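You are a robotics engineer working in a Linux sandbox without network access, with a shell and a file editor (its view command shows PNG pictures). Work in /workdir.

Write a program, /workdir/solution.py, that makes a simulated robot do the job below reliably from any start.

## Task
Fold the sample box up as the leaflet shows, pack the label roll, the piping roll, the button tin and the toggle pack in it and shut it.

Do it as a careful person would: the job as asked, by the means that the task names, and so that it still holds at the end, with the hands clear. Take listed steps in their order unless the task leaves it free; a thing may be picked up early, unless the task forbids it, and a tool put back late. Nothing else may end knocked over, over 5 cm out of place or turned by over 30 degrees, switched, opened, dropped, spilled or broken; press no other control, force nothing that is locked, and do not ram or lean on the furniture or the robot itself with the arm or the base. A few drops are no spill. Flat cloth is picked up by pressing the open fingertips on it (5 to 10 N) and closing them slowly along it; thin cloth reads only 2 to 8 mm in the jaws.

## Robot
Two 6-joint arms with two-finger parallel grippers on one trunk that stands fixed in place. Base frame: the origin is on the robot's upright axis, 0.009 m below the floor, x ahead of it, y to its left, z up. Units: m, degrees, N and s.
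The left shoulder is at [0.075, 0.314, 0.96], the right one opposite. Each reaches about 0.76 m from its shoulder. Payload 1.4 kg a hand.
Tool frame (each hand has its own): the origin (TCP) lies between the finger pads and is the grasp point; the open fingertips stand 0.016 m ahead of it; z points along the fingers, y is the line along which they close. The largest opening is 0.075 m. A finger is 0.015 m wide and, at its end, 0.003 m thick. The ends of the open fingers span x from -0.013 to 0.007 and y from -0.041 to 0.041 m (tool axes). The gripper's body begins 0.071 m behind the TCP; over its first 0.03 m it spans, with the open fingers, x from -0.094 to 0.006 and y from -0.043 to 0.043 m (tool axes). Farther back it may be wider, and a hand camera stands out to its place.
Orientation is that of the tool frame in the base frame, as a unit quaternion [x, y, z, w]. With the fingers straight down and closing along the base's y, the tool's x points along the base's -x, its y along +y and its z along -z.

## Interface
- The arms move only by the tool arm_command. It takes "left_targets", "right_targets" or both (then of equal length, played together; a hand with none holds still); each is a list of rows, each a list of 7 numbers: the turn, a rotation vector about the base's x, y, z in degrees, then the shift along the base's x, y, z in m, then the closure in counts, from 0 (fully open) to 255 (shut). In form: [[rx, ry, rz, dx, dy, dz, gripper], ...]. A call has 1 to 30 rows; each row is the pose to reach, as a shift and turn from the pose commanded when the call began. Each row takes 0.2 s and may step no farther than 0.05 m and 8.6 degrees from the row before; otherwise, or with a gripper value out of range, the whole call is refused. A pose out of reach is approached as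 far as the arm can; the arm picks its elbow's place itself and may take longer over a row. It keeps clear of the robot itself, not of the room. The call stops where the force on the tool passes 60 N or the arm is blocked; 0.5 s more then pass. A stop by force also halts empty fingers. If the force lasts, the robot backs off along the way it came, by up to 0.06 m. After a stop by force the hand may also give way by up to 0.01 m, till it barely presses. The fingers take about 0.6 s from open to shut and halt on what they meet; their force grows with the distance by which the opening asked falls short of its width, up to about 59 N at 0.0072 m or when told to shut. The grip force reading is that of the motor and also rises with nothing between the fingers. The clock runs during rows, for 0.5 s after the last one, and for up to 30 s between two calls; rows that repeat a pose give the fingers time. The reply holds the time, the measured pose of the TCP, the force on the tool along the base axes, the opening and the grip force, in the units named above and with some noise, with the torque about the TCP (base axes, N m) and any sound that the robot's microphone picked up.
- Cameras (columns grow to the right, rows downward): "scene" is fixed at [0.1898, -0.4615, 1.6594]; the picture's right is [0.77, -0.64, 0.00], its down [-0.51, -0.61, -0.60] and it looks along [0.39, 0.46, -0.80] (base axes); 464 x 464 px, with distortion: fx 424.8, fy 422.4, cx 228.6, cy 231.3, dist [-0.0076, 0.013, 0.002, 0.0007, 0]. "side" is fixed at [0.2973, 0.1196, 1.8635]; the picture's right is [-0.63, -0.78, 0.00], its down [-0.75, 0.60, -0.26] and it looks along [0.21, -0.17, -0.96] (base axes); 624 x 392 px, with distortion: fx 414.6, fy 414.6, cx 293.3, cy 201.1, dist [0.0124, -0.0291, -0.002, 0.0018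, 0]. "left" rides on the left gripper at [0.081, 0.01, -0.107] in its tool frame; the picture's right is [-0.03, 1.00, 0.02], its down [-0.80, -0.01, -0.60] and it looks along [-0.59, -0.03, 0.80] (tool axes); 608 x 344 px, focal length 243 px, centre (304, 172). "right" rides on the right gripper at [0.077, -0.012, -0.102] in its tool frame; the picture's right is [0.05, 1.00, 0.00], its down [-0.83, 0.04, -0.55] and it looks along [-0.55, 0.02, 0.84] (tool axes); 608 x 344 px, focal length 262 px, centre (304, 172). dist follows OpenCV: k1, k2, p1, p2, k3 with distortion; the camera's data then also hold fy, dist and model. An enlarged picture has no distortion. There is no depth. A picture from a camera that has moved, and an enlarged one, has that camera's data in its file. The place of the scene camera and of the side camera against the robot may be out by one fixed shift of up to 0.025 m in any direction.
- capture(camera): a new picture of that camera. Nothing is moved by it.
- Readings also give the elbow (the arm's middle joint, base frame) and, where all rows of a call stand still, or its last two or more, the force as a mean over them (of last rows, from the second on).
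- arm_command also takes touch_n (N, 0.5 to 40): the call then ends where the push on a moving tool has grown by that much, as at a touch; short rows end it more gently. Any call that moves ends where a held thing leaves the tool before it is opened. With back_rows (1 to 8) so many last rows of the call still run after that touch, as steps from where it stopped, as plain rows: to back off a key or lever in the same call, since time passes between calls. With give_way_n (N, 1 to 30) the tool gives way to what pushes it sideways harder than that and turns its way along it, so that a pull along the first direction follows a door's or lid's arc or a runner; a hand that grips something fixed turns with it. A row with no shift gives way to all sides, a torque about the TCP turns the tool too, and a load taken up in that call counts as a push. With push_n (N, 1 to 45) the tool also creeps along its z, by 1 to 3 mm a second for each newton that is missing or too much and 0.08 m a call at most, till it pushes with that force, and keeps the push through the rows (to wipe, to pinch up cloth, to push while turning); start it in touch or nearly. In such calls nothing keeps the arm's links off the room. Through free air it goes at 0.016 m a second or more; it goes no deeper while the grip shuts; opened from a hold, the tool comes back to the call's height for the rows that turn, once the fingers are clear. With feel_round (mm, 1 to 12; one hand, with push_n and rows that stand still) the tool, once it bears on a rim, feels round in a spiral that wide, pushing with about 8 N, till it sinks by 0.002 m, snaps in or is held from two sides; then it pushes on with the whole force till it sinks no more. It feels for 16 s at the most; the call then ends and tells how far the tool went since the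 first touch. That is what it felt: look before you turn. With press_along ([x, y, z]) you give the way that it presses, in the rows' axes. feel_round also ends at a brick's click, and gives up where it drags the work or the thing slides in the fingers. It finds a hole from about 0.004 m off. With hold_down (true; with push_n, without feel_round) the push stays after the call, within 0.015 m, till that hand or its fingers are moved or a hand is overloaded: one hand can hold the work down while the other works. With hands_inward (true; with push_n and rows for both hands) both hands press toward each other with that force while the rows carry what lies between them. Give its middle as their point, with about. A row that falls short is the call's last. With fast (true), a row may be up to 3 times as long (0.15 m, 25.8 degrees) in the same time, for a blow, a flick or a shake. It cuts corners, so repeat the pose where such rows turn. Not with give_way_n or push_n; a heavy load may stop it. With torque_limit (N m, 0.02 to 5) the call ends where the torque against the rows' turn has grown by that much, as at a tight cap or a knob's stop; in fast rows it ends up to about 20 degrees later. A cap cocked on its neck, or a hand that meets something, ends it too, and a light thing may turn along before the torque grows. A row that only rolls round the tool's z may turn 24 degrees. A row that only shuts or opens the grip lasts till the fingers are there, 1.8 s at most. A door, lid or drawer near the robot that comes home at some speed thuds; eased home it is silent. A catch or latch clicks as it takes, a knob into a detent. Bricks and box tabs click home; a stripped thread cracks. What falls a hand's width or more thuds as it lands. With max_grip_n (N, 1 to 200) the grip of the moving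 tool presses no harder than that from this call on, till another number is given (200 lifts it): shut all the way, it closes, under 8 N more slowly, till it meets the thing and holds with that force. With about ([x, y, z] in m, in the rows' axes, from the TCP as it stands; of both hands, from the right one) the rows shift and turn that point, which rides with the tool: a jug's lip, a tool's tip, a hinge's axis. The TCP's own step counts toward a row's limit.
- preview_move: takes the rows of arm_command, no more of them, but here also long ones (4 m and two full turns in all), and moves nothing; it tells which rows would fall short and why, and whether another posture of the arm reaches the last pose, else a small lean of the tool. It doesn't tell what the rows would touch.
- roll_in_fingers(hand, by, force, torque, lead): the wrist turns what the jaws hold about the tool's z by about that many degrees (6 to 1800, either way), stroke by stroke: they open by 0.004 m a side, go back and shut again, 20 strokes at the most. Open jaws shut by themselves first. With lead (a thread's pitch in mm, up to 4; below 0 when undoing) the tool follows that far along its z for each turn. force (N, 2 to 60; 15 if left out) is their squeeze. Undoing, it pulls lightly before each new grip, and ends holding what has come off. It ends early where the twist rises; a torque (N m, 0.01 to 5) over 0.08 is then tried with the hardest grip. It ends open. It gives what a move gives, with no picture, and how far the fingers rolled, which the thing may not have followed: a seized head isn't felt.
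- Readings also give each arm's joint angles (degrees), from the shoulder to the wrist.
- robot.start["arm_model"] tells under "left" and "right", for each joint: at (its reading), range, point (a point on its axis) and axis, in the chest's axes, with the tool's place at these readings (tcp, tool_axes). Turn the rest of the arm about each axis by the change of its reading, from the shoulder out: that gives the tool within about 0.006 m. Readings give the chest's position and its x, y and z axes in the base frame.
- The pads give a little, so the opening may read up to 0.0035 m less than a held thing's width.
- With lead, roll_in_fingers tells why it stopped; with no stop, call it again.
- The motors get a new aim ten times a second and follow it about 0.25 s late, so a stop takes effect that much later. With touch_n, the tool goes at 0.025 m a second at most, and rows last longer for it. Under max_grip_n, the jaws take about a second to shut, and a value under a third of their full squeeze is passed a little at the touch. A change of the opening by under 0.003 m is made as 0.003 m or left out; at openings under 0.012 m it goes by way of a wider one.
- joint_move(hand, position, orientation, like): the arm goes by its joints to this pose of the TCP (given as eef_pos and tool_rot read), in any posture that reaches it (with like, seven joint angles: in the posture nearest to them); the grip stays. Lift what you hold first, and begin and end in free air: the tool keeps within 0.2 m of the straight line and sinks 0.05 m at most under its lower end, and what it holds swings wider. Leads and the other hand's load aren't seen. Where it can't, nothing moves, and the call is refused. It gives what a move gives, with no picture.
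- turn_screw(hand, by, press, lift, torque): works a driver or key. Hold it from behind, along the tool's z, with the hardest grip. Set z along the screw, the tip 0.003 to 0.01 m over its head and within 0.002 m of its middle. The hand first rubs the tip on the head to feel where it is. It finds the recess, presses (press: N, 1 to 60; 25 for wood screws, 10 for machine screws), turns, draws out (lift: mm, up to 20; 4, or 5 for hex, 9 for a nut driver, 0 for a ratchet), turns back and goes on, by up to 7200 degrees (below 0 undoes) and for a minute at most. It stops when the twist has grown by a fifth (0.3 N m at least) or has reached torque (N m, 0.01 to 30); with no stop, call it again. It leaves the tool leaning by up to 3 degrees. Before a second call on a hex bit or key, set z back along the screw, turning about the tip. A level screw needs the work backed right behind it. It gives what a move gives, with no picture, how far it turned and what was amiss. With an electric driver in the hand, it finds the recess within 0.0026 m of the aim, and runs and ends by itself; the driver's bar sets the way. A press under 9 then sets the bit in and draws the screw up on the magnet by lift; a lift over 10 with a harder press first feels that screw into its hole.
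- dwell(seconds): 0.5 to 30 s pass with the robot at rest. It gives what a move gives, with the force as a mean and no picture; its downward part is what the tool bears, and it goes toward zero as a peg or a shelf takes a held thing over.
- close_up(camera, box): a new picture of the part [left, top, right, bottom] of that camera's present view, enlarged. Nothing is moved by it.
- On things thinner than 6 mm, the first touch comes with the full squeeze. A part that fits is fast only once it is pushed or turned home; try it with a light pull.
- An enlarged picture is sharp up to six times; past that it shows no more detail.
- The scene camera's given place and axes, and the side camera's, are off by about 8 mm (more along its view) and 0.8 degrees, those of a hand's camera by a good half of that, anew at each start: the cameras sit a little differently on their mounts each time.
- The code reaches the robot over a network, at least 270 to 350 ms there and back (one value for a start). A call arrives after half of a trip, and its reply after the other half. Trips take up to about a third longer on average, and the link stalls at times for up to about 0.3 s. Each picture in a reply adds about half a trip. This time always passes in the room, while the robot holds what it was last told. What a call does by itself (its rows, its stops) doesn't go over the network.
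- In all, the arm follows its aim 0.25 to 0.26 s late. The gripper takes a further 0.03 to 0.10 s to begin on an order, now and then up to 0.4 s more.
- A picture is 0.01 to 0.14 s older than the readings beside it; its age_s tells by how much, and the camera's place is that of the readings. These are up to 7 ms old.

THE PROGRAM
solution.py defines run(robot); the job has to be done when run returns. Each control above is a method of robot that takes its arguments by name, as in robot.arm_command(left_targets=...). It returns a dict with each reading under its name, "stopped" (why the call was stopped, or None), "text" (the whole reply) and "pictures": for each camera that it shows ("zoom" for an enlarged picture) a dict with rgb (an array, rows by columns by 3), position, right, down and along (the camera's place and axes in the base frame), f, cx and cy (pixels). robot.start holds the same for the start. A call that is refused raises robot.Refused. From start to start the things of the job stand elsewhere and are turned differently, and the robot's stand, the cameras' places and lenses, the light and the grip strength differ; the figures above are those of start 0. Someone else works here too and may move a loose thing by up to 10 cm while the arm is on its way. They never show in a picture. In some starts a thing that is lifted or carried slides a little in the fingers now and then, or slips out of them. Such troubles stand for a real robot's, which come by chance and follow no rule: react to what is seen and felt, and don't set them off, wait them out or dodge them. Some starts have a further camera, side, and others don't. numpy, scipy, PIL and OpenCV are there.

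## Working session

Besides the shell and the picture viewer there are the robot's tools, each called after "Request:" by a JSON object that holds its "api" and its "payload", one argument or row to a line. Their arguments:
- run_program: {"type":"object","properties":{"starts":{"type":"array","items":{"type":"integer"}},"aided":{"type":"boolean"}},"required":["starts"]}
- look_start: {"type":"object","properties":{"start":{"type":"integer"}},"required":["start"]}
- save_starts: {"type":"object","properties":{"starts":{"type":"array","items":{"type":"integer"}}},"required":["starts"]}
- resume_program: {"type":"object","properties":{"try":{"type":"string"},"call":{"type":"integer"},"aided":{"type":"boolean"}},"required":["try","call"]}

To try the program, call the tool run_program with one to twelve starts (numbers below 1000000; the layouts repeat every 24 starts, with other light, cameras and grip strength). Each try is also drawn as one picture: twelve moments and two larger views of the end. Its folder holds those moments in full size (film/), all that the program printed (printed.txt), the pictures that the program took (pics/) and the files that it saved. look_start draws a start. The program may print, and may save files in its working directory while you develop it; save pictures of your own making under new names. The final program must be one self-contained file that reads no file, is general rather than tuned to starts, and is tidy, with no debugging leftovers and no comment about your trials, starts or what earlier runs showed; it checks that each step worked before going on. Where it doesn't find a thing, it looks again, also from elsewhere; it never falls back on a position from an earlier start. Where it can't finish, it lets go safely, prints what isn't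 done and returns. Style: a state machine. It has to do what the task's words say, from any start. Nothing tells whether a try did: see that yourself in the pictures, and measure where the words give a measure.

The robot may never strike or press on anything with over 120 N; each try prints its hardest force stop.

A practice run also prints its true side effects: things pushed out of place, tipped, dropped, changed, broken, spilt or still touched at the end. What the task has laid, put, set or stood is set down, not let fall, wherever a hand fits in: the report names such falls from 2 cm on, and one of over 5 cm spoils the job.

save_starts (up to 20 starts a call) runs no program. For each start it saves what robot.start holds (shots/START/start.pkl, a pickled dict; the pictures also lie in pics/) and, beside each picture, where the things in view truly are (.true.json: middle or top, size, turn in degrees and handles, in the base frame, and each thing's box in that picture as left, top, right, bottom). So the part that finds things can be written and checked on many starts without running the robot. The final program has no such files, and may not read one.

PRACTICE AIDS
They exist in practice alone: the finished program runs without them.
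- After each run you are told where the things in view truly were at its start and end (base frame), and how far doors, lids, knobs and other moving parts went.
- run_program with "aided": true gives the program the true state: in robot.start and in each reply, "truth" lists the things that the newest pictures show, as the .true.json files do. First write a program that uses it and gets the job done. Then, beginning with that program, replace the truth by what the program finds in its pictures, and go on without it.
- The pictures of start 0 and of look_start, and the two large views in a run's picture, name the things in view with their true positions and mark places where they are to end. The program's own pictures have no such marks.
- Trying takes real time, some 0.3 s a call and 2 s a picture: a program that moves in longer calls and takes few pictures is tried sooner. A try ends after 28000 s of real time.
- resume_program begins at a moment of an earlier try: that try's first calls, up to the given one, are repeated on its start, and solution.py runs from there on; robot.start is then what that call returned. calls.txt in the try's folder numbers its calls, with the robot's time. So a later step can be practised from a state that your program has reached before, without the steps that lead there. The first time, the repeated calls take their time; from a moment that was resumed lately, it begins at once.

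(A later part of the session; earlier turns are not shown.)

```bash
cd /workdir && cmp solution.py dev/final_134.py && echo same && cat src/f_job.py
```

```text
same
# ---------------------------------------------------------------- where the fingers go, in the box frame

DIP, ROLL, PITCH = -3.5, 30, 45
FIRST_ROLLS = np.interp(range(56), [0, 5, 45, 55], [DIP, 6, 14, 24])  # slowly where a new crease gives
FLAT = 12  # a panel that rests lower than this has to be taken from the very table
SHOVES = 4, 8, 11  # tried in turn on a flat panel: a harder shove at its edge lifts better, but may slide the box
SPRING_BACK = 0.58  # the part of a bend that a crease keeps
END = {"front": -1, "back": 1}
EAR_BEND = {"front": 151, "back": 156}
LOCKED = {"front wall": 90, "wall top": 86, "inner wall": 93,
          **{f"{flank} {fold}": 89 for flank in FLANK for fold in ("side", "front ear")}}
SHUT = {"back wall": 87, "lid": 94, "flap": 86}
LID_REACH = 85  # how far from its crease the lid is pushed shut
AT_TUCK = 66  # the lid's angle while its flap is bent in


def crease_way(fold, facing, tilt, inset, roll, gap=WIDE, press=0, shove=0):
    """One fingertip stands inset from the fold's crease; the other lies outward of it, lifted by the roll."""
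    panel = PANELS[fold]
    target = way(vec(-inset, -16 * facing * abs(panel.outward[1]), HALF_CARD),
                 attitude(85 * facing, tilt, -facing * roll), gap, vec(-shove, 0, -press), vec(4, facing * gap / 2, 16))
    return framed(pose(panel.hinge, rot(bearing(*panel.outward[:2]) * Z)), target)


def plan_stroke(length, inset, angle, furthest):
    """The rolls and the openings of a stroke at a panel, and the angle that it should reach.

    The panel's edge clings to the outer finger and rolls along with it; the jaws close a little too much, which
    keeps up their squeeze. Once the panel is steep enough to slide along the finger, they push it right over.
    """
    rolls = np.linspace(0, ROLL, 15)
    excess = np.interp(rolls, [0, 22], [3, 6])
    slopes = np.degrees(np.arcsin(np.minimum(1, sin(angle) + inset * sin(rolls) / length)))
    tightest = inset * sin(furthest) / sin(furthest - rolls)
    gaps = np.maximum(inset * cos(rolls) + length * cos(slopes) - excess, tightest)
    if slopes[-1] < 68:
        return rolls, gaps, ROLL + slopes[-1] - 10
    return np.r_[rolls, [ROLL] * 5], np.r_[gaps, np.linspace(gaps[-1], tightest[-1], 5)], furthest


def crease_vantage(fold, facing, tilt, angle):
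    """From here the panel's edge shows against the table, in a place that tells its angle."""
    return raised(crease_way(fold, facing, tilt, np.interp(angle, [25, 80], [-15, 145]), 0), 65)


def crease_needs(hand, *stance):
    return {hand: [crease_way(*stance, *settings, press=30) for settings in ((20, -3, WIDE), (40, ROLL, 20))]
            + [crease_vantage(*stance, angle) for angle in (0, 90)]}


def ear_way(flank, end, angle, gap):
    """The fingers lie on both faces of an ear of a raised side."""
    sense, onward = FLANK[flank], END[end]
    reach, twist, first_tilt = (20, max(angle, 25), 0) if end == "front" else (27, angle, 18)
    tilt = np.interp(angle, [40, 75, 110, 145], [first_tilt, 11, 11, 0])
    return way(vec(88.5 * sense, 68.3 * onward, 22) + reach * vec(-sense * sin(angle), onward * cos(angle), 0),
               attitude(onward * (90 + sense * twist), tilt), gap)


def pitch_way(pitch):
    """The fingers lie on both faces of the left side, with the box pitched forward about its front crease."""
    hinge = PANELS["front wall"].hinge
    return framed(pose(hinge, rot(pitch * X)) @ pose(-hinge), way(vec(-87, -35, 8), attitude(90)))


def front_place(wall, top):
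    """Where to push the inner wall: close to the wall's top at first, so that the lower crease there gives first."""
    angles = wall, min(top, 85), max(top - 85, 0)
    under = folded("inner wall", vec(46, -169, -HALF_CARD), *angles) - vec(0, 4, 20)
    behind = folded("inner wall", vec(46, np.interp(top, [40, 90], [-149, -153]), -2.5), *angles)
    return under + np.clip((wall + top - 85) / 12, 0, 1) * (behind - under)


def front_way(wall, top, push=ZERO, heading=180, gap=0, lean=0):
    """The finger that will come down inside the box lies against the inner wall."""
    return way(front_place(wall, top), attitude(heading, 27, lean), gap, push, TIP - gap / 2 * Y)


def corner_way(wall, top, x, z, push=ZERO):
    """One finger lies against the inner wall and the other is at x and z, by the right side."""
    place = front_place(wall, top)
    span = vec(x - place[0], place[2] - z)
    return way(place, attitude(100, 27, bearing(*span)), norm(span), push, TIP + vec(-3, norm(span) / 2, 0))


def pinch_way(gap, height, press=0):
    """One finger lies on the outside of the front wall, the other this far inward of it."""
    return way(vec(46, gap - 74, height), attitude(180, 27), gap, -press * Z, TIP - gap / 2 * Y)


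def flap_way(wall, flap, gap, pull=0):
    """The fingers lie on both faces of the raised flap and keep the lid stretched."""
    return way(folded("flap", 264 * Y, wall, 0, flap), attitude(0, 27, wall + flap - 86), gap,
               rot(wall * X) @ vec(0, pull, 0.3 * pull))


def lid_way(wall, lid, reach, off=0):
    """The fingertips lie against the lid's outside, this far above its crease."""
    return way(folded("lid", vec(0, 118.3 + reach, -3.5), wall, lid) + off * Y,
               attitude(0, 10, -np.interp(wall + lid, [60, 120, 180], [62, 35, 30])), 0)


def clamp_way(lid, reach=62, off=0, push=ZERO):
    """One fingertip lies on the lid; the other is this far behind the back wall, so that the box cannot slide away."""
    place = folded("lid", vec(0, 118.3 + reach, -2.5), 90, lid)
    span = vec(73.5 + off, 36) - place[1:]
    gap = min(norm(span), WIDE)
    return way(place, attitude(0, 10, max(bearing(*span), -38)), gap, push, TIP - gap / 2 * Y)


def tuck_way(y, z, lean=30, push=ZERO):
    """The shut fingers come at the box from its front."""
    return way(vec(0, y, z), attitude(0, 5, lean), 0, push)


def packing_ways(hand, thing, column, tilt):
    """A thing's way over the wall to its place: the left hand fills the back row, the right hand the front row."""
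    if thing == "toggle pack":
        down, y, heading = (22, 28, 0) if hand == "left" else (-22, -22, 180)
    else:
        down, y, heading = (24, 37, -90) if hand == "left" else (-27, -17, 90)
    x, entry = 35.5 * column, (-145, down) if hand == "left" else (40, -125)
    axes = attitude(heading, np.clip(tilt, *((-9, -5) if heading == -90 else (-10, 25))))
    return [way(place, axes) for place in vec([*entry, 75], [x, down, 75], [x, down, 10], [x, y, 5.5])]


# ----------------------------------------------------------------------------------------- the job

STATES = ("survey", "clear_table", "fold_sides", "fold_ears", "fold_front", "fold_wings", "fold_flap", "raise_back",
          "pack", "shut")
MOST_ROUNDS, MOST_TROUBLES = 45, 8  # in any one state


class Job(Bench):
    """The state machine: each state does one piece of the work, or sees that it is done, and names the next."""

    def __init__(self, robot):
        super().__init__(robot)
        self.flat_strokes = Counter()

    def survey(self):
        """find the box and the things"""
        self.look_round()
        return "clear_table"

    def clear_table(self):
        """make room for the box"""
        ordered = sorted(THINGS, key=lambda thing: self.things[thing].place[1])
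        for hand, thing in [*product(["right"], ordered[:2]), *product(["left"], ordered[:1:-1])]:
            if self.misplaced(hand, thing):
                self.put_aside(hand, thing, self.pick(hand, thing))
                return "clear_table"
        return "fold_sides"

    def fold_sides(self):
        """fold up the sides"""
        return "fold_sides" if self.crease_any(("right side", "left side"), 79, 146, LID_AWAY) else "fold_ears"

    def fold_ears(self):
        """fold in the ears"""
        holders, needs = {}, {}
        ends = {flank: [end for end in END if self.belief.angle(f"{flank} {end} ear") < 80] for flank in FLANK}
        for flank in filter(ends.get, FLANK):
            sense = FLANK[flank]
            holder = holders[flank] = way(vec(-50 * sense, 12, HALF_CARD), attitude(90, 3, -24 * sense), 0, -12 * Z)
            ways = [raised(ear_way(flank, end, angle, 5), height) for end in ends[flank]
                    for angle, height in ((0, 0), (0, 55), (25, 0), (50, 0), (86, 55), (120, 0), (EAR_BEND[end], 0))]
            needs[flank] = {OTHER[flank]: [holder, raised(holder, 80)], flank: ways,
                            "both": [{OTHER[flank]: holder, flank: target} for target in ways]}
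        if not needs:
            return "fold_front"
        flank = max(needs, key=lambda flank: self.ease_of(needs[flank]))
        if self.bring(needs[flank], LID_AWAY):
            self.hold(OTHER[flank], holders[flank])
            for end in ends[flank]:
                self.bend_ear(flank, end)
            self.arms.park(flank)
            self.visit(OTHER[flank], raised(holders[flank], 80))
        return "fold_ears"

    def fold_front(self):
        """fold up the front wall and roll it over the ears till its tabs click"""
        holder = way(vec(-87, 28, 22), attitude(90), 0, vec(0, -2, -20))
        presser = way(vec(-65, -67, 49), attitude(90, 4, -65), 0, -16 * Z)
        pitching = [pitch_way(pitch) for pitch in range(0, PITCH + 1, 3)]
        rolling = [front_way(90, 20), corner_way(87, 55, 87, 32), front_way(88, 95, gap=60, lean=10), pinch_way(34, 6)]
        needs = {"left": [holder, raised(holder, 70), presser, raised(pitching[0], 84), pitching[-1]],
                 "right": [shifted(front_way(20, 0), vec(0, -16, z)) for z in (0, 60)] + rolling,
                 "both": [{"left": holder, "right": target} for target in rolling]}
        if not self.bring(needs, LID_AWAY):
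            return "fold_front"
        if self.belief.angle("front wall") < 17:
            self.press_front(pitching)
            return "fold_front"
        self.arms.park("right")
        self.take("left", "left side", raised(holder, 0), 200)
        self.work({"left": [holder]})
        self.belief.expect("left side", 90, 2)
        self.arms.heard = ""
        self.tip_front()
        self.pinch_front()
        self.work({"left": [raised(holder, 0)]})
        self.arms.jaws("left", 25)
        self.work({"left": [shifted(holder, shift)._replace(gap=25) for shift in vec([-3, 0, 45], [-50, 0, 55])]})
        self.lock_front(presser)
        return "fold_wings"

    def fold_wings(self):
        """fold up the lid's wings"""
        return "fold_wings" if self.crease_any(("right wing", "left wing"), 92, 170, LID_NEAR) else "fold_flap"

    def fold_flap(self):
        """fold up the lid's flap"""
        return "fold_flap" if self.crease_any(("flap",), 58, 116, LID_LEFT) else "raise_back"

    def raise_back(self):
        """fold up the back wall"""
        belief = self.belief
        wall, lid = belief.angle("back wall"), belief.angle("lid")
        if wall > 38:
            return "pack"
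        if wall < 10 and belief.angle("flap") < 48:
            return "fold_flap"
        holder = way(vec(0, 5, HALF_CARD), attitude(0, 10, 32), 0, -22 * Z)
        lifter = [flap_way(0, 74, 0), flap_way(60, 70, 0), lid_way(25, 0, 85, 110), lid_way(94, 30, 25)]
        if self.bring({"right": [holder], "left": lifter}, LID_LEFT):
            self.hold("right", holder)
            if wall < 10:
                self.lift_lid()
            else:
                self.push_lid((wall + 20, lid + 22, 50), (94, lid + 22, 25))
                self.arms.wait(4)
                self.work({"left": [lid_way(step, lid + 15, 25, 10) for step in np.linspace(85, 50, 5)]}, step=8)
                self.work({"left": [lid_way(50, lid + 15, 25, 110), raised(lid_way(50, 15, 25, 140), 60)]})
            self.visit("right", shifted(holder, vec(0, -45, 85)))
            self.look("left")
        return "raise_back"

    def pack(self):
        """pack the things"""
        for thing, seen in list(self.things.items()):
            if self.off_box(seen.place) < 30:
                self.check_packed(thing)
        if not self.things:
            return "shut"
        hand, first = "left" if len(self.packed) < 2 else "right", len(self.packed) % 2 == 0
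        nearest = sorted(self.things, key=lambda thing: -SIDE[hand] * self.things[thing].place[1])
        thing = min(nearest[:1 + first], key=THINGS.index)
        needs = {each: [target for column in (1, -1) for target in packing_ways(each, THINGS[0], column, 4)]
                 + packing_ways(each, "toggle pack", -SIDE[each], 4) for each in SIDE}
        if (not self.packed or self.ease_of(needs) < 0) and not self.bring(needs, LID_ASLANT):
            return "pack"

        def room(column):
            place = apply(packing_ways(hand, thing, column, 0)[-1].tool, TIP)[:2]
            return min([40, *(norm(place - taken) for taken in self.packed.values())])

        column = -SIDE[hand] if thing == "toggle pack" else max((SIDE[hand], -SIDE[hand]), key=room)
        self.pack_thing(hand, thing, column)
        return "pack"

    def shut(self):
        """shut the lid"""
        wall, lid = self.belief.angle("back wall"), self.belief.angle("lid")
        if self.is_shut():
            return None
        stop, tucked = tuck_way(-77, 32), tuck_way(-55, 58, 14)
        needs = {"right": [stop, tuck_way(-100, 105), tucked], "both": [{"left": clamp_way(81), "right": tucked}],
                 "left": [lid_way(wall, lid, LID_REACH, 110), lid_way(90, 28, LID_REACH), clamp_way(90)]}
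        if self.bring(needs, LID_LEFT):
            self.visit_alone("right", shifted(stop, vec(0, -35, 45)))
            self.work({"right": [shifted(stop, -18 * Y), stop]}, step=12)
            self.push_lid((90, max(lid, 28), LID_REACH))
            self.lower_lid(max(lid, 28))
            self.tuck_flap()
            self.press_lid()
        return "shut"

    def crease_any(self, folds, enough, furthest, usual):
        """Works on one of these folds that does not yet rest at enough degrees. Tells whether there was one."""
        belief = self.belief
        folds = [fold for fold in folds if belief.angle(fold) < enough]
        if not folds:
            return False

        def merit(option, boxes=None):
            return min(self.ease_of(crease_needs(*option), boxes), 14) - abs(option[3] - 8) / 5

        options = list(product(SIDE, folds, (1, -1), (8, 0, 16, 24)))
        best = max(options, key=lambda option: merit(option) + belief.angle(option[1]) / 10 * (merit(option) > 0))
        if merit(best) < EASY:
            usual = usual if self.raised_sides() else vec(*usual[:2], belief.mean[3])
            best = max(options, key=lambda option: merit(option, self.boxes_at(usual)))
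            if not self.bring(crease_needs(*best), usual):
                return True
        self.crease(best[0], best[1:], furthest)
        return True

    def crease(self, hand, stance, furthest):
        """Bends a panel further up: one finger pins its neighbour down, the other takes its edge and rolls over."""
< truncated lines 303-314 >
...ES[0]

        def at(roll, gap=wide, force=0):
            return crease_way(*stance, inset, roll, gap, force, shove * (force == press))

        self.work({hand: [raised(at(0), height) for height in (60, panel.length * sin(angle) + 12)]})
        self.work({hand: [at(dip + 1), at(dip + 1, wide, 4)]}, step=6)
        inset = (panel.hinge - apply(inv(belief.box) @ arms.here(hand).tool, at(0).point)) @ panel.outward
        belief.loosen(4, 2)
        if angle < FLAT:
            rolls, gap = FIRST_ROLLS, panel.length + inset
            belief.expect(fold, SPRING_BACK * (angle + rolls[-1] + 5), 8)
            stroke = [at(roll, gap, press)._replace(gap=panel.length + 7) for roll in rolls]
            self.work({hand: [at(dip, wide, press)]})
            self.work({hand: stroke[:1]}, rest=4, max_grip_n=18)
        else:
            rolls, gaps, reached = plan_stroke(panel.length, inset, angle, furthest)
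            belief.expect(fold, SPRING_BACK * reached, 10)
            stroke, gap = [at(*step, press) for step in zip(rolls, gaps)], gaps[-1]
            self.work({hand: [at(dip, step, press) for step in (wide, *np.arange(gaps[0], wide - 2, 3.5)[::-1])]})
        self.work({hand: stroke})
        arms.wait(5)
        opening = [at(rolls[-1], *step) for step in np.linspace((gap, press - 1), (WIDE, 15), 7)]
        self.work({hand: [*opening, at(rolls[-1] - 4, WIDE), raised(at(10, WIDE), 25), raised(at(0, WIDE), 60),
                          crease_vantage(*stance, belief.angle(fold))]}, max_grip_n=200)
        self.look(hand)

    def bend_ear(self, flank, end):
        """Twists an ear far enough inward, loosely between the fingers, for it to spring back square."""
        arms, hand, fold, furthest = self.arms, flank, f"{flank} {end} ear", EAR_BEND[end]
        angle = self.belief.angle(fold)

        def sweep(start, finish):
            return [ear_way(flank, end, step, 5) for step in np.linspace(start, finish, 9)]

        self.visit(hand, raised(ear_way(flank, end, angle, 40), 55))
        self.work({hand: [ear_way(flank, end, angle, 40)]}, step=12)
        taken = max(angle, 25 * (end == "front"))
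        self.work({hand: [ear_way(flank, end, *step) for step in np.linspace((angle, 40), (taken, 5), 6)]
                   + sweep(taken, furthest)})
        gripped = 1 < arms.jaws(hand, 0, 15) < 6
        arms.wait(4)
        arms.jaws(hand, 5)
        off = ear_way(flank, end, 86, 30)
        self.work({hand: [*sweep(furthest, 86), off, off, raised(off, 55)]})
        if not gripped:
            raise Trouble(f"the {fold} is not between the fingers")
        self.belief.expect(fold, SPRING_BACK * furthest, 2)
        self.belief.loosen(2, 2)

    def press_front(self, pitching):
        """Pitches the box forward by a side, so that the table starts the front wall's fold."""
        self.arms.park("right")
        self.take("left", "left side", pitching[0], 50)
        self.belief.expect("front wall", SPRING_BACK * PITCH - 4, 6)
        self.belief.loosen(6, 3)
        self.work({"left": [grip._replace(push=-5 * Z) for grip in pitching]})
        self.arms.wait(4)
        self.work({"left": pitching[::-1]})
        self.release("left", pitching[0])

    def tip_front(self):
        """Raises the front wall and tips its top in over the ears, which lie low enough only under upright sides."""
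        arms, belief = self.arms, self.belief
        wall, top = belief.angle("front wall"), belief.angle("wall top") + belief.angle("inner wall")
        start = front_way(wall, top, Y)
        self.visit("right", shifted(start, vec(0, -16, 60)))
        for fold in ("front wall", "wall top", "inner wall"):
            belief.expect(fold, 45, 14)
        self.work({"right": [shifted(start, -16 * Y), start]}, step=10)
        rising = np.linspace((wall, top), (89, max(top, 12)), 14)
        self.work({"right": [front_way(*angles, 2 * Y) for angles in rising]}, step=5, rest=8)
        light = vec(0, 1.5, -1.5)
        for reach in (30, 35, 38):
            self.push_top(reach)
            self.work({"right": [front_way(87, 55, light)]}, step=6)
            if (self.tip("right")[1:] > (-59, 63.5)).all():
                break
            self.work({"right": [shifted(front_way(90, 0), vec(0, -4, z)) for z in (-12, 5)]}, step=6)
        self.work({"right": [front_way(87, 55, light, heading) for heading in range(160, 99, -20)]}, step=6)
        self.work({"right": [corner_way(87, 55, x, z, light) for x, z in ((70, 68), (120, 68), (113, 34), (98, 32))]})
        self.work({"right": [corner_way(87, 55, 87, 32, light - 1.5 * X)]}, rest=4)
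        arms.follow(self.on_box({"right": [corner_way(89, angle, 87, 28) for angle in (65, 78, 90, 100, 100)]}), 7)
        if self.tip("right")[2] > 55:
            raise Trouble("the wall's top does not go down")

    def push_top(self, reach):
        """Pushes on the inner wall, this far above the upright front wall, harder by degrees and always square."""
        crease, lean = vec(46, -73, 49), 0
        for press in np.arange(3, 7.5, 0.6):
            axes = rot(-(lean + 6) * X)
            self.work({"right": [way(crease + reach * axes @ Z, attitude(180, 27), 0, press * axes @ Y)]}, step=6)
            _, inward, up = self.tip("right") - crease
            lean = bearing(up, inward)
            if lean > 85 or np.hypot(inward, up) > 46:
                raise Trouble("the finger slides off the inner wall")
            if lean > 57:
                return

    def pinch_front(self):
        """Changes fingers on the inner wall, pushes it down and pinches it against the front wall."""
        arms, push = self.arms, vec(0, 0.5, -4.5)
        self.work({"right": [corner_way(89, 95, 102, z, push) for z in (32, 63)]})
        self.work({"right": [corner_way(89, 95, x, z, push) for x, z in np.linspace((102, 63), (47, 48.3), 7)]})
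        if self.tip("right")[2] < 41:
            raise Trouble("the inner wall is not under the fingers")
        self.work({"right": [front_way(89, 95, push, 100, gap, 13) for gap in (0, 15, 30, 45, 60)]})
        self.work({"right": [front_way(89, 95, push, heading, 60, 13) for heading in range(120, 181, 20)]})
        self.work({"right": [front_way(89, 95, push, gap=60)]})
        arms.follow(self.on_box({"right": [front_way(89, angle, gap=58) for angle in (110, 122, 130, 130, 130)]}), 14)
        if self.tip("right")[2] > 43:
            raise Trouble("the inner wall does not go down")
        self.work({"right": [pinch_way(40, 30, 6), pinch_way(32, 22, 8)]}, step=6)
        arms.follow(self.on_box({"right": [pinch_way(*step) for step in ((29, 14), (27, 7), (26, 7))]}), 16)
        self.work({"right": [pinch_way(gap, 7, 3) for gap in (24, 20, 16, 12, 9)]})
        arms.jaws("right", 0)

    def lock_front(self, presser):
        """Presses on the wall's top and eases the pinch, so that the tabs drop into their slots."""
        arms, belief, aside = self.arms, self.belief, shifted(presser, vec(-60, 25, 25))
        self.work({"left": [aside, shifted(presser, vec(-15, 0, 15))]})
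        self.work({"left": [raised(presser, 8), presser._replace(push=-2 * Z), presser]}, step=6, rest=4)
        for gap in (13, 0) * 5:
            if "click" not in arms.heard:
                arms.jaws("right", gap)
        arms.jaws("right", WIDE)
        self.work({"left": [raised(presser, 0), raised(presser, 15), aside]})
        arms.go({"right": [raised(arms.here("right"), 90)]})
        belief.loosen(5, 3)
        if "click" not in arms.heard:
            raise Trouble("the front wall's tabs did not click")
        belief.lock(LOCKED)
        self.look("right")

    def lift_lid(self):
        """Lifts the stretched lid by its flap, so that the back wall keeps off the table."""
        arms, flap = self.arms, self.belief.angle("flap")
        self.take("left", "flap", flap_way(0, flap, AJAR), 20)
        self.belief.expect("back wall", 25, 8)
        self.belief.expect("lid", 2, 4)
        self.work({"left": [flap_way(wall, flap - wall / 6, 0, min(4, wall / 6)) for wall in np.linspace(0, 60, 21)]})
        arms.wait(4)
        self.work({"left": [flap_way(wall, flap - 5, 0) for wall in (52, 44, 36)]})
        arms.jaws("left", 40)
        self.work({"left": [shifted(flap_way(36, flap, 40), vec(0, -15, 50)),
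                            way(vec(0, 300, 170), attitude(0, 10, -30))]})

    def push_lid(self, *stages):
        """Gets under the lid near its end and pushes it up by stages: the wall's angle, the lid's, and the reach."""
        wall, lid = self.belief.angle("back wall"), self.belief.angle("lid")
        start = wall, lid, max(stages[0][2], np.interp(wall + lid, [40, 65], [85, 35]))
        above = self.arms.lifted("left", framed(self.belief.box, lid_way(*start, 110)), 40)
        self.visit("left", framed(inv(self.belief.box), above))
        self.work({"left": [lid_way(*start, off) for off in (110, 25)]})
        self.belief.expect("back wall", 48, 10)
        self.belief.expect("lid", SPRING_BACK * stages[-1][1], 10)
        for stage in stages:
            self.arms.follow(self.on_box({"left": [lid_way(*step) for step in np.linspace(start, stage, 6)]}), 10)
            start = stage

    def lower_lid(self, lid):
        """Brings the lid down till its flap hangs over the front wall, and looks at it with the other hand."""
        belief = self.belief
        self.work({"left": [clamp_way(lid, LID_REACH, 10, -Y)]}, step=6)
        lowering = [clamp_way(*step, 10) for step in np.linspace((lid, LID_REACH), (AT_TUCK, 62), 7)]
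        self.arms.follow(self.on_box({"left": lowering}), 10)
        self.work({"left": [lowering[-1]._replace(push=vec(0, -0.5, -2.7))]})
        self.work({"right": [tuck_way(-105, 45), tuck_way(-100, 105)]})
        belief.loosen(4, 1)
        belief.expect("back wall", 89, 2)
        belief.expect("lid", AT_TUCK - 1, 5)
        belief.unsettle(["flap"], 5)
        self.look("right")

    def tuck_flap(self):
        """Presses the lid down, harder by degrees, while the other hand bends its flap in behind the front wall."""
        self.work({"left": [clamp_way(AT_TUCK - 2, push=vec(0, -1, -2.2))]}, step=4)
        self.work({"right": [tuck_way(-100, 65, 14)]}, step=12)
        bending = [tuck_way(y, z, 14) for y, z in ((-88, 65), (-78, 63), (-70, 61), (-64, 59), (-60, 58))]
        self.arms.follow(self.on_box({"left": [clamp_way(AT_TUCK)] * len(bending), "right": bending}), 9)
        for press in range(4, 14):
            lid = min(81, np.interp(self.lid_height(), [49, 81], [90, 60]) + 5)
            self.work({"left": [clamp_way(lid, push=vec(0, -1, -press))],
                       "right": [tuck_way(-58, 56, np.interp(lid, [72, 81], [14, 27]), vec(0, 1.5, 1))]})
            if self.lid_height() < 64:
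                break
        self.arms.go({"left": [self.arms.here("left", -3 * Z)]}, rest=3)
        self.work({"right": [tuck_way(-80, 65), tuck_way(-130, 90)]}, step=8)
        if self.lid_height() > 68:
            raise Trouble("the flap does not go in")

    def press_lid(self):
        """Presses the lid home, and looks whether it stays there."""
        belief, home = self.belief, clamp_way(91, 66, 3)
        self.work({"left": [home._replace(push=-4 * Z), home._replace(push=-13 * Z)]}, step=3)
        self.arms.wait(6)
        self.work({"left": [home, raised(home, 30), shifted(lid_way(90, 91, LID_REACH), vec(0, 110, 60))]}, step=12)
        self.arms.wait(3)
        belief.loosen(4, 2)
        for fold, angle in SHUT.items():
            belief.expect(fold, angle, 4)
        for hand in SIDE:
            if not belief.see_box(self.view(hand)):
                for fold in SHUT:
                    belief.expect(fold, 65, 28)
                self.look(hand)
        if not self.is_shut():
            raise Trouble("the lid does not stay down")

    def lid_height(self):
        """The height of the fingertip that lies on the lid."""
        return self.tip("left", self.arms.aim["left"].point)[2]

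    def is_shut(self):
        return self.belief.angle("back wall") > 80 and self.belief.angle("back wall") + self.belief.angle("lid") > 174

    def pack_thing(self, hand, thing, column):
        """Takes a thing to its place in the box, going there and back by the table's front to clear the lid."""
        arms, belief = self.arms, self.belief
        grasp = self.pick(hand, thing, -7 if hand == "left" and thing != "toggle pack" else 4)
        if grasp.endwise:
            self.put_aside(hand, thing, grasp)
            return
        near = vec(290, 300 * SIDE[hand], belief.table + 45)
        bypass = way(near + max(0, 40 - self.desk.depth(near[:2])) * X, attitude(0, -5))
        path = packing_ways(hand, thing, column, grasp.tilt)
        for target in (bypass, framed(belief.box, path[0])):
            self.convey(hand, thing, target)
        with suppress(Trouble):
            self.look(OTHER[hand])
        self.put(hand, thing, self.on_box({hand: path})[hand])
        self.work({hand: [raised(path[1], 3), raised(path[0], 8)]})
        belief.loosen(3, 2)
        self.look(hand)
        arms.travel(hand, raised(bypass, 30))

    def check_packed(self, thing):
        """Looks into the box for a thing that was let go in it or close by, and failing that all over the table."""
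        belief, seen = self.belief, self.things[thing]
        self.arms.park("left")
        self.arms.travel("right", framed(belief.box, way(vec(0, -35, 115), attitude(90, 11), WIDE)))
        view = self.view("right")
        belief.see_box(view)
        self.arms.park("right")
        inside = sight(belief, [view], thing, belief.mean[:2] + NEARBY, self.vacant, [CARD])
        if inside.likeness > ALIKE or bears_out(inside, seen.place):
            seen = inside
        else:
            with suppress(Trouble):
                seen = self.things[thing] = self.seek("right", thing)
        if self.off_box(seen.place) < 0:
            self.packed[thing] = self.in_box_frame(seen.place)
            del self.things[thing]

    def recover(self):
        """Gets the hands out of whatever they were at, and finds the box afresh."""
        self.let_go()
        if self.desk is not None:
            self.find_box()


def run(robot):
    job, state, upset = Job(robot), STATES[0], False
    rounds, troubles = Counter(), Counter()
    while state and rounds[state] < MOST_ROUNDS and troubles[state] < MOST_TROUBLES:
        rounds[state] += 1
        try:
            if upset:
                job.recover()
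            state, upset = getattr(job, state)(), False
        except (Trouble, robot.Refused) as trouble:
            print(f"While trying to {getattr(job, state).__doc__}: {trouble}.")
            troubles[state] += 1
            upset = True
    job.let_go()
    for undone in STATES[STATES.index(state):] if state else ():
        print(f"Not done: {getattr(job, undone).__doc__}.")
```

```bash
cd /workdir; cat build
```

```text
#!/bin/sh
# ./build final | ./build "dict-args e.g. resume='054_start2/state26',ticks=3,until='x',fails=0,state='y'"
cd /workdir; cat src/[a-f]_*.py > solution.py; [ "$1" = final ] || { cat src/z_dev.py src/z_exp.py; echo "CFG=dict($1)"; } >> solution.py; python3 -m py_compile solution.py
```

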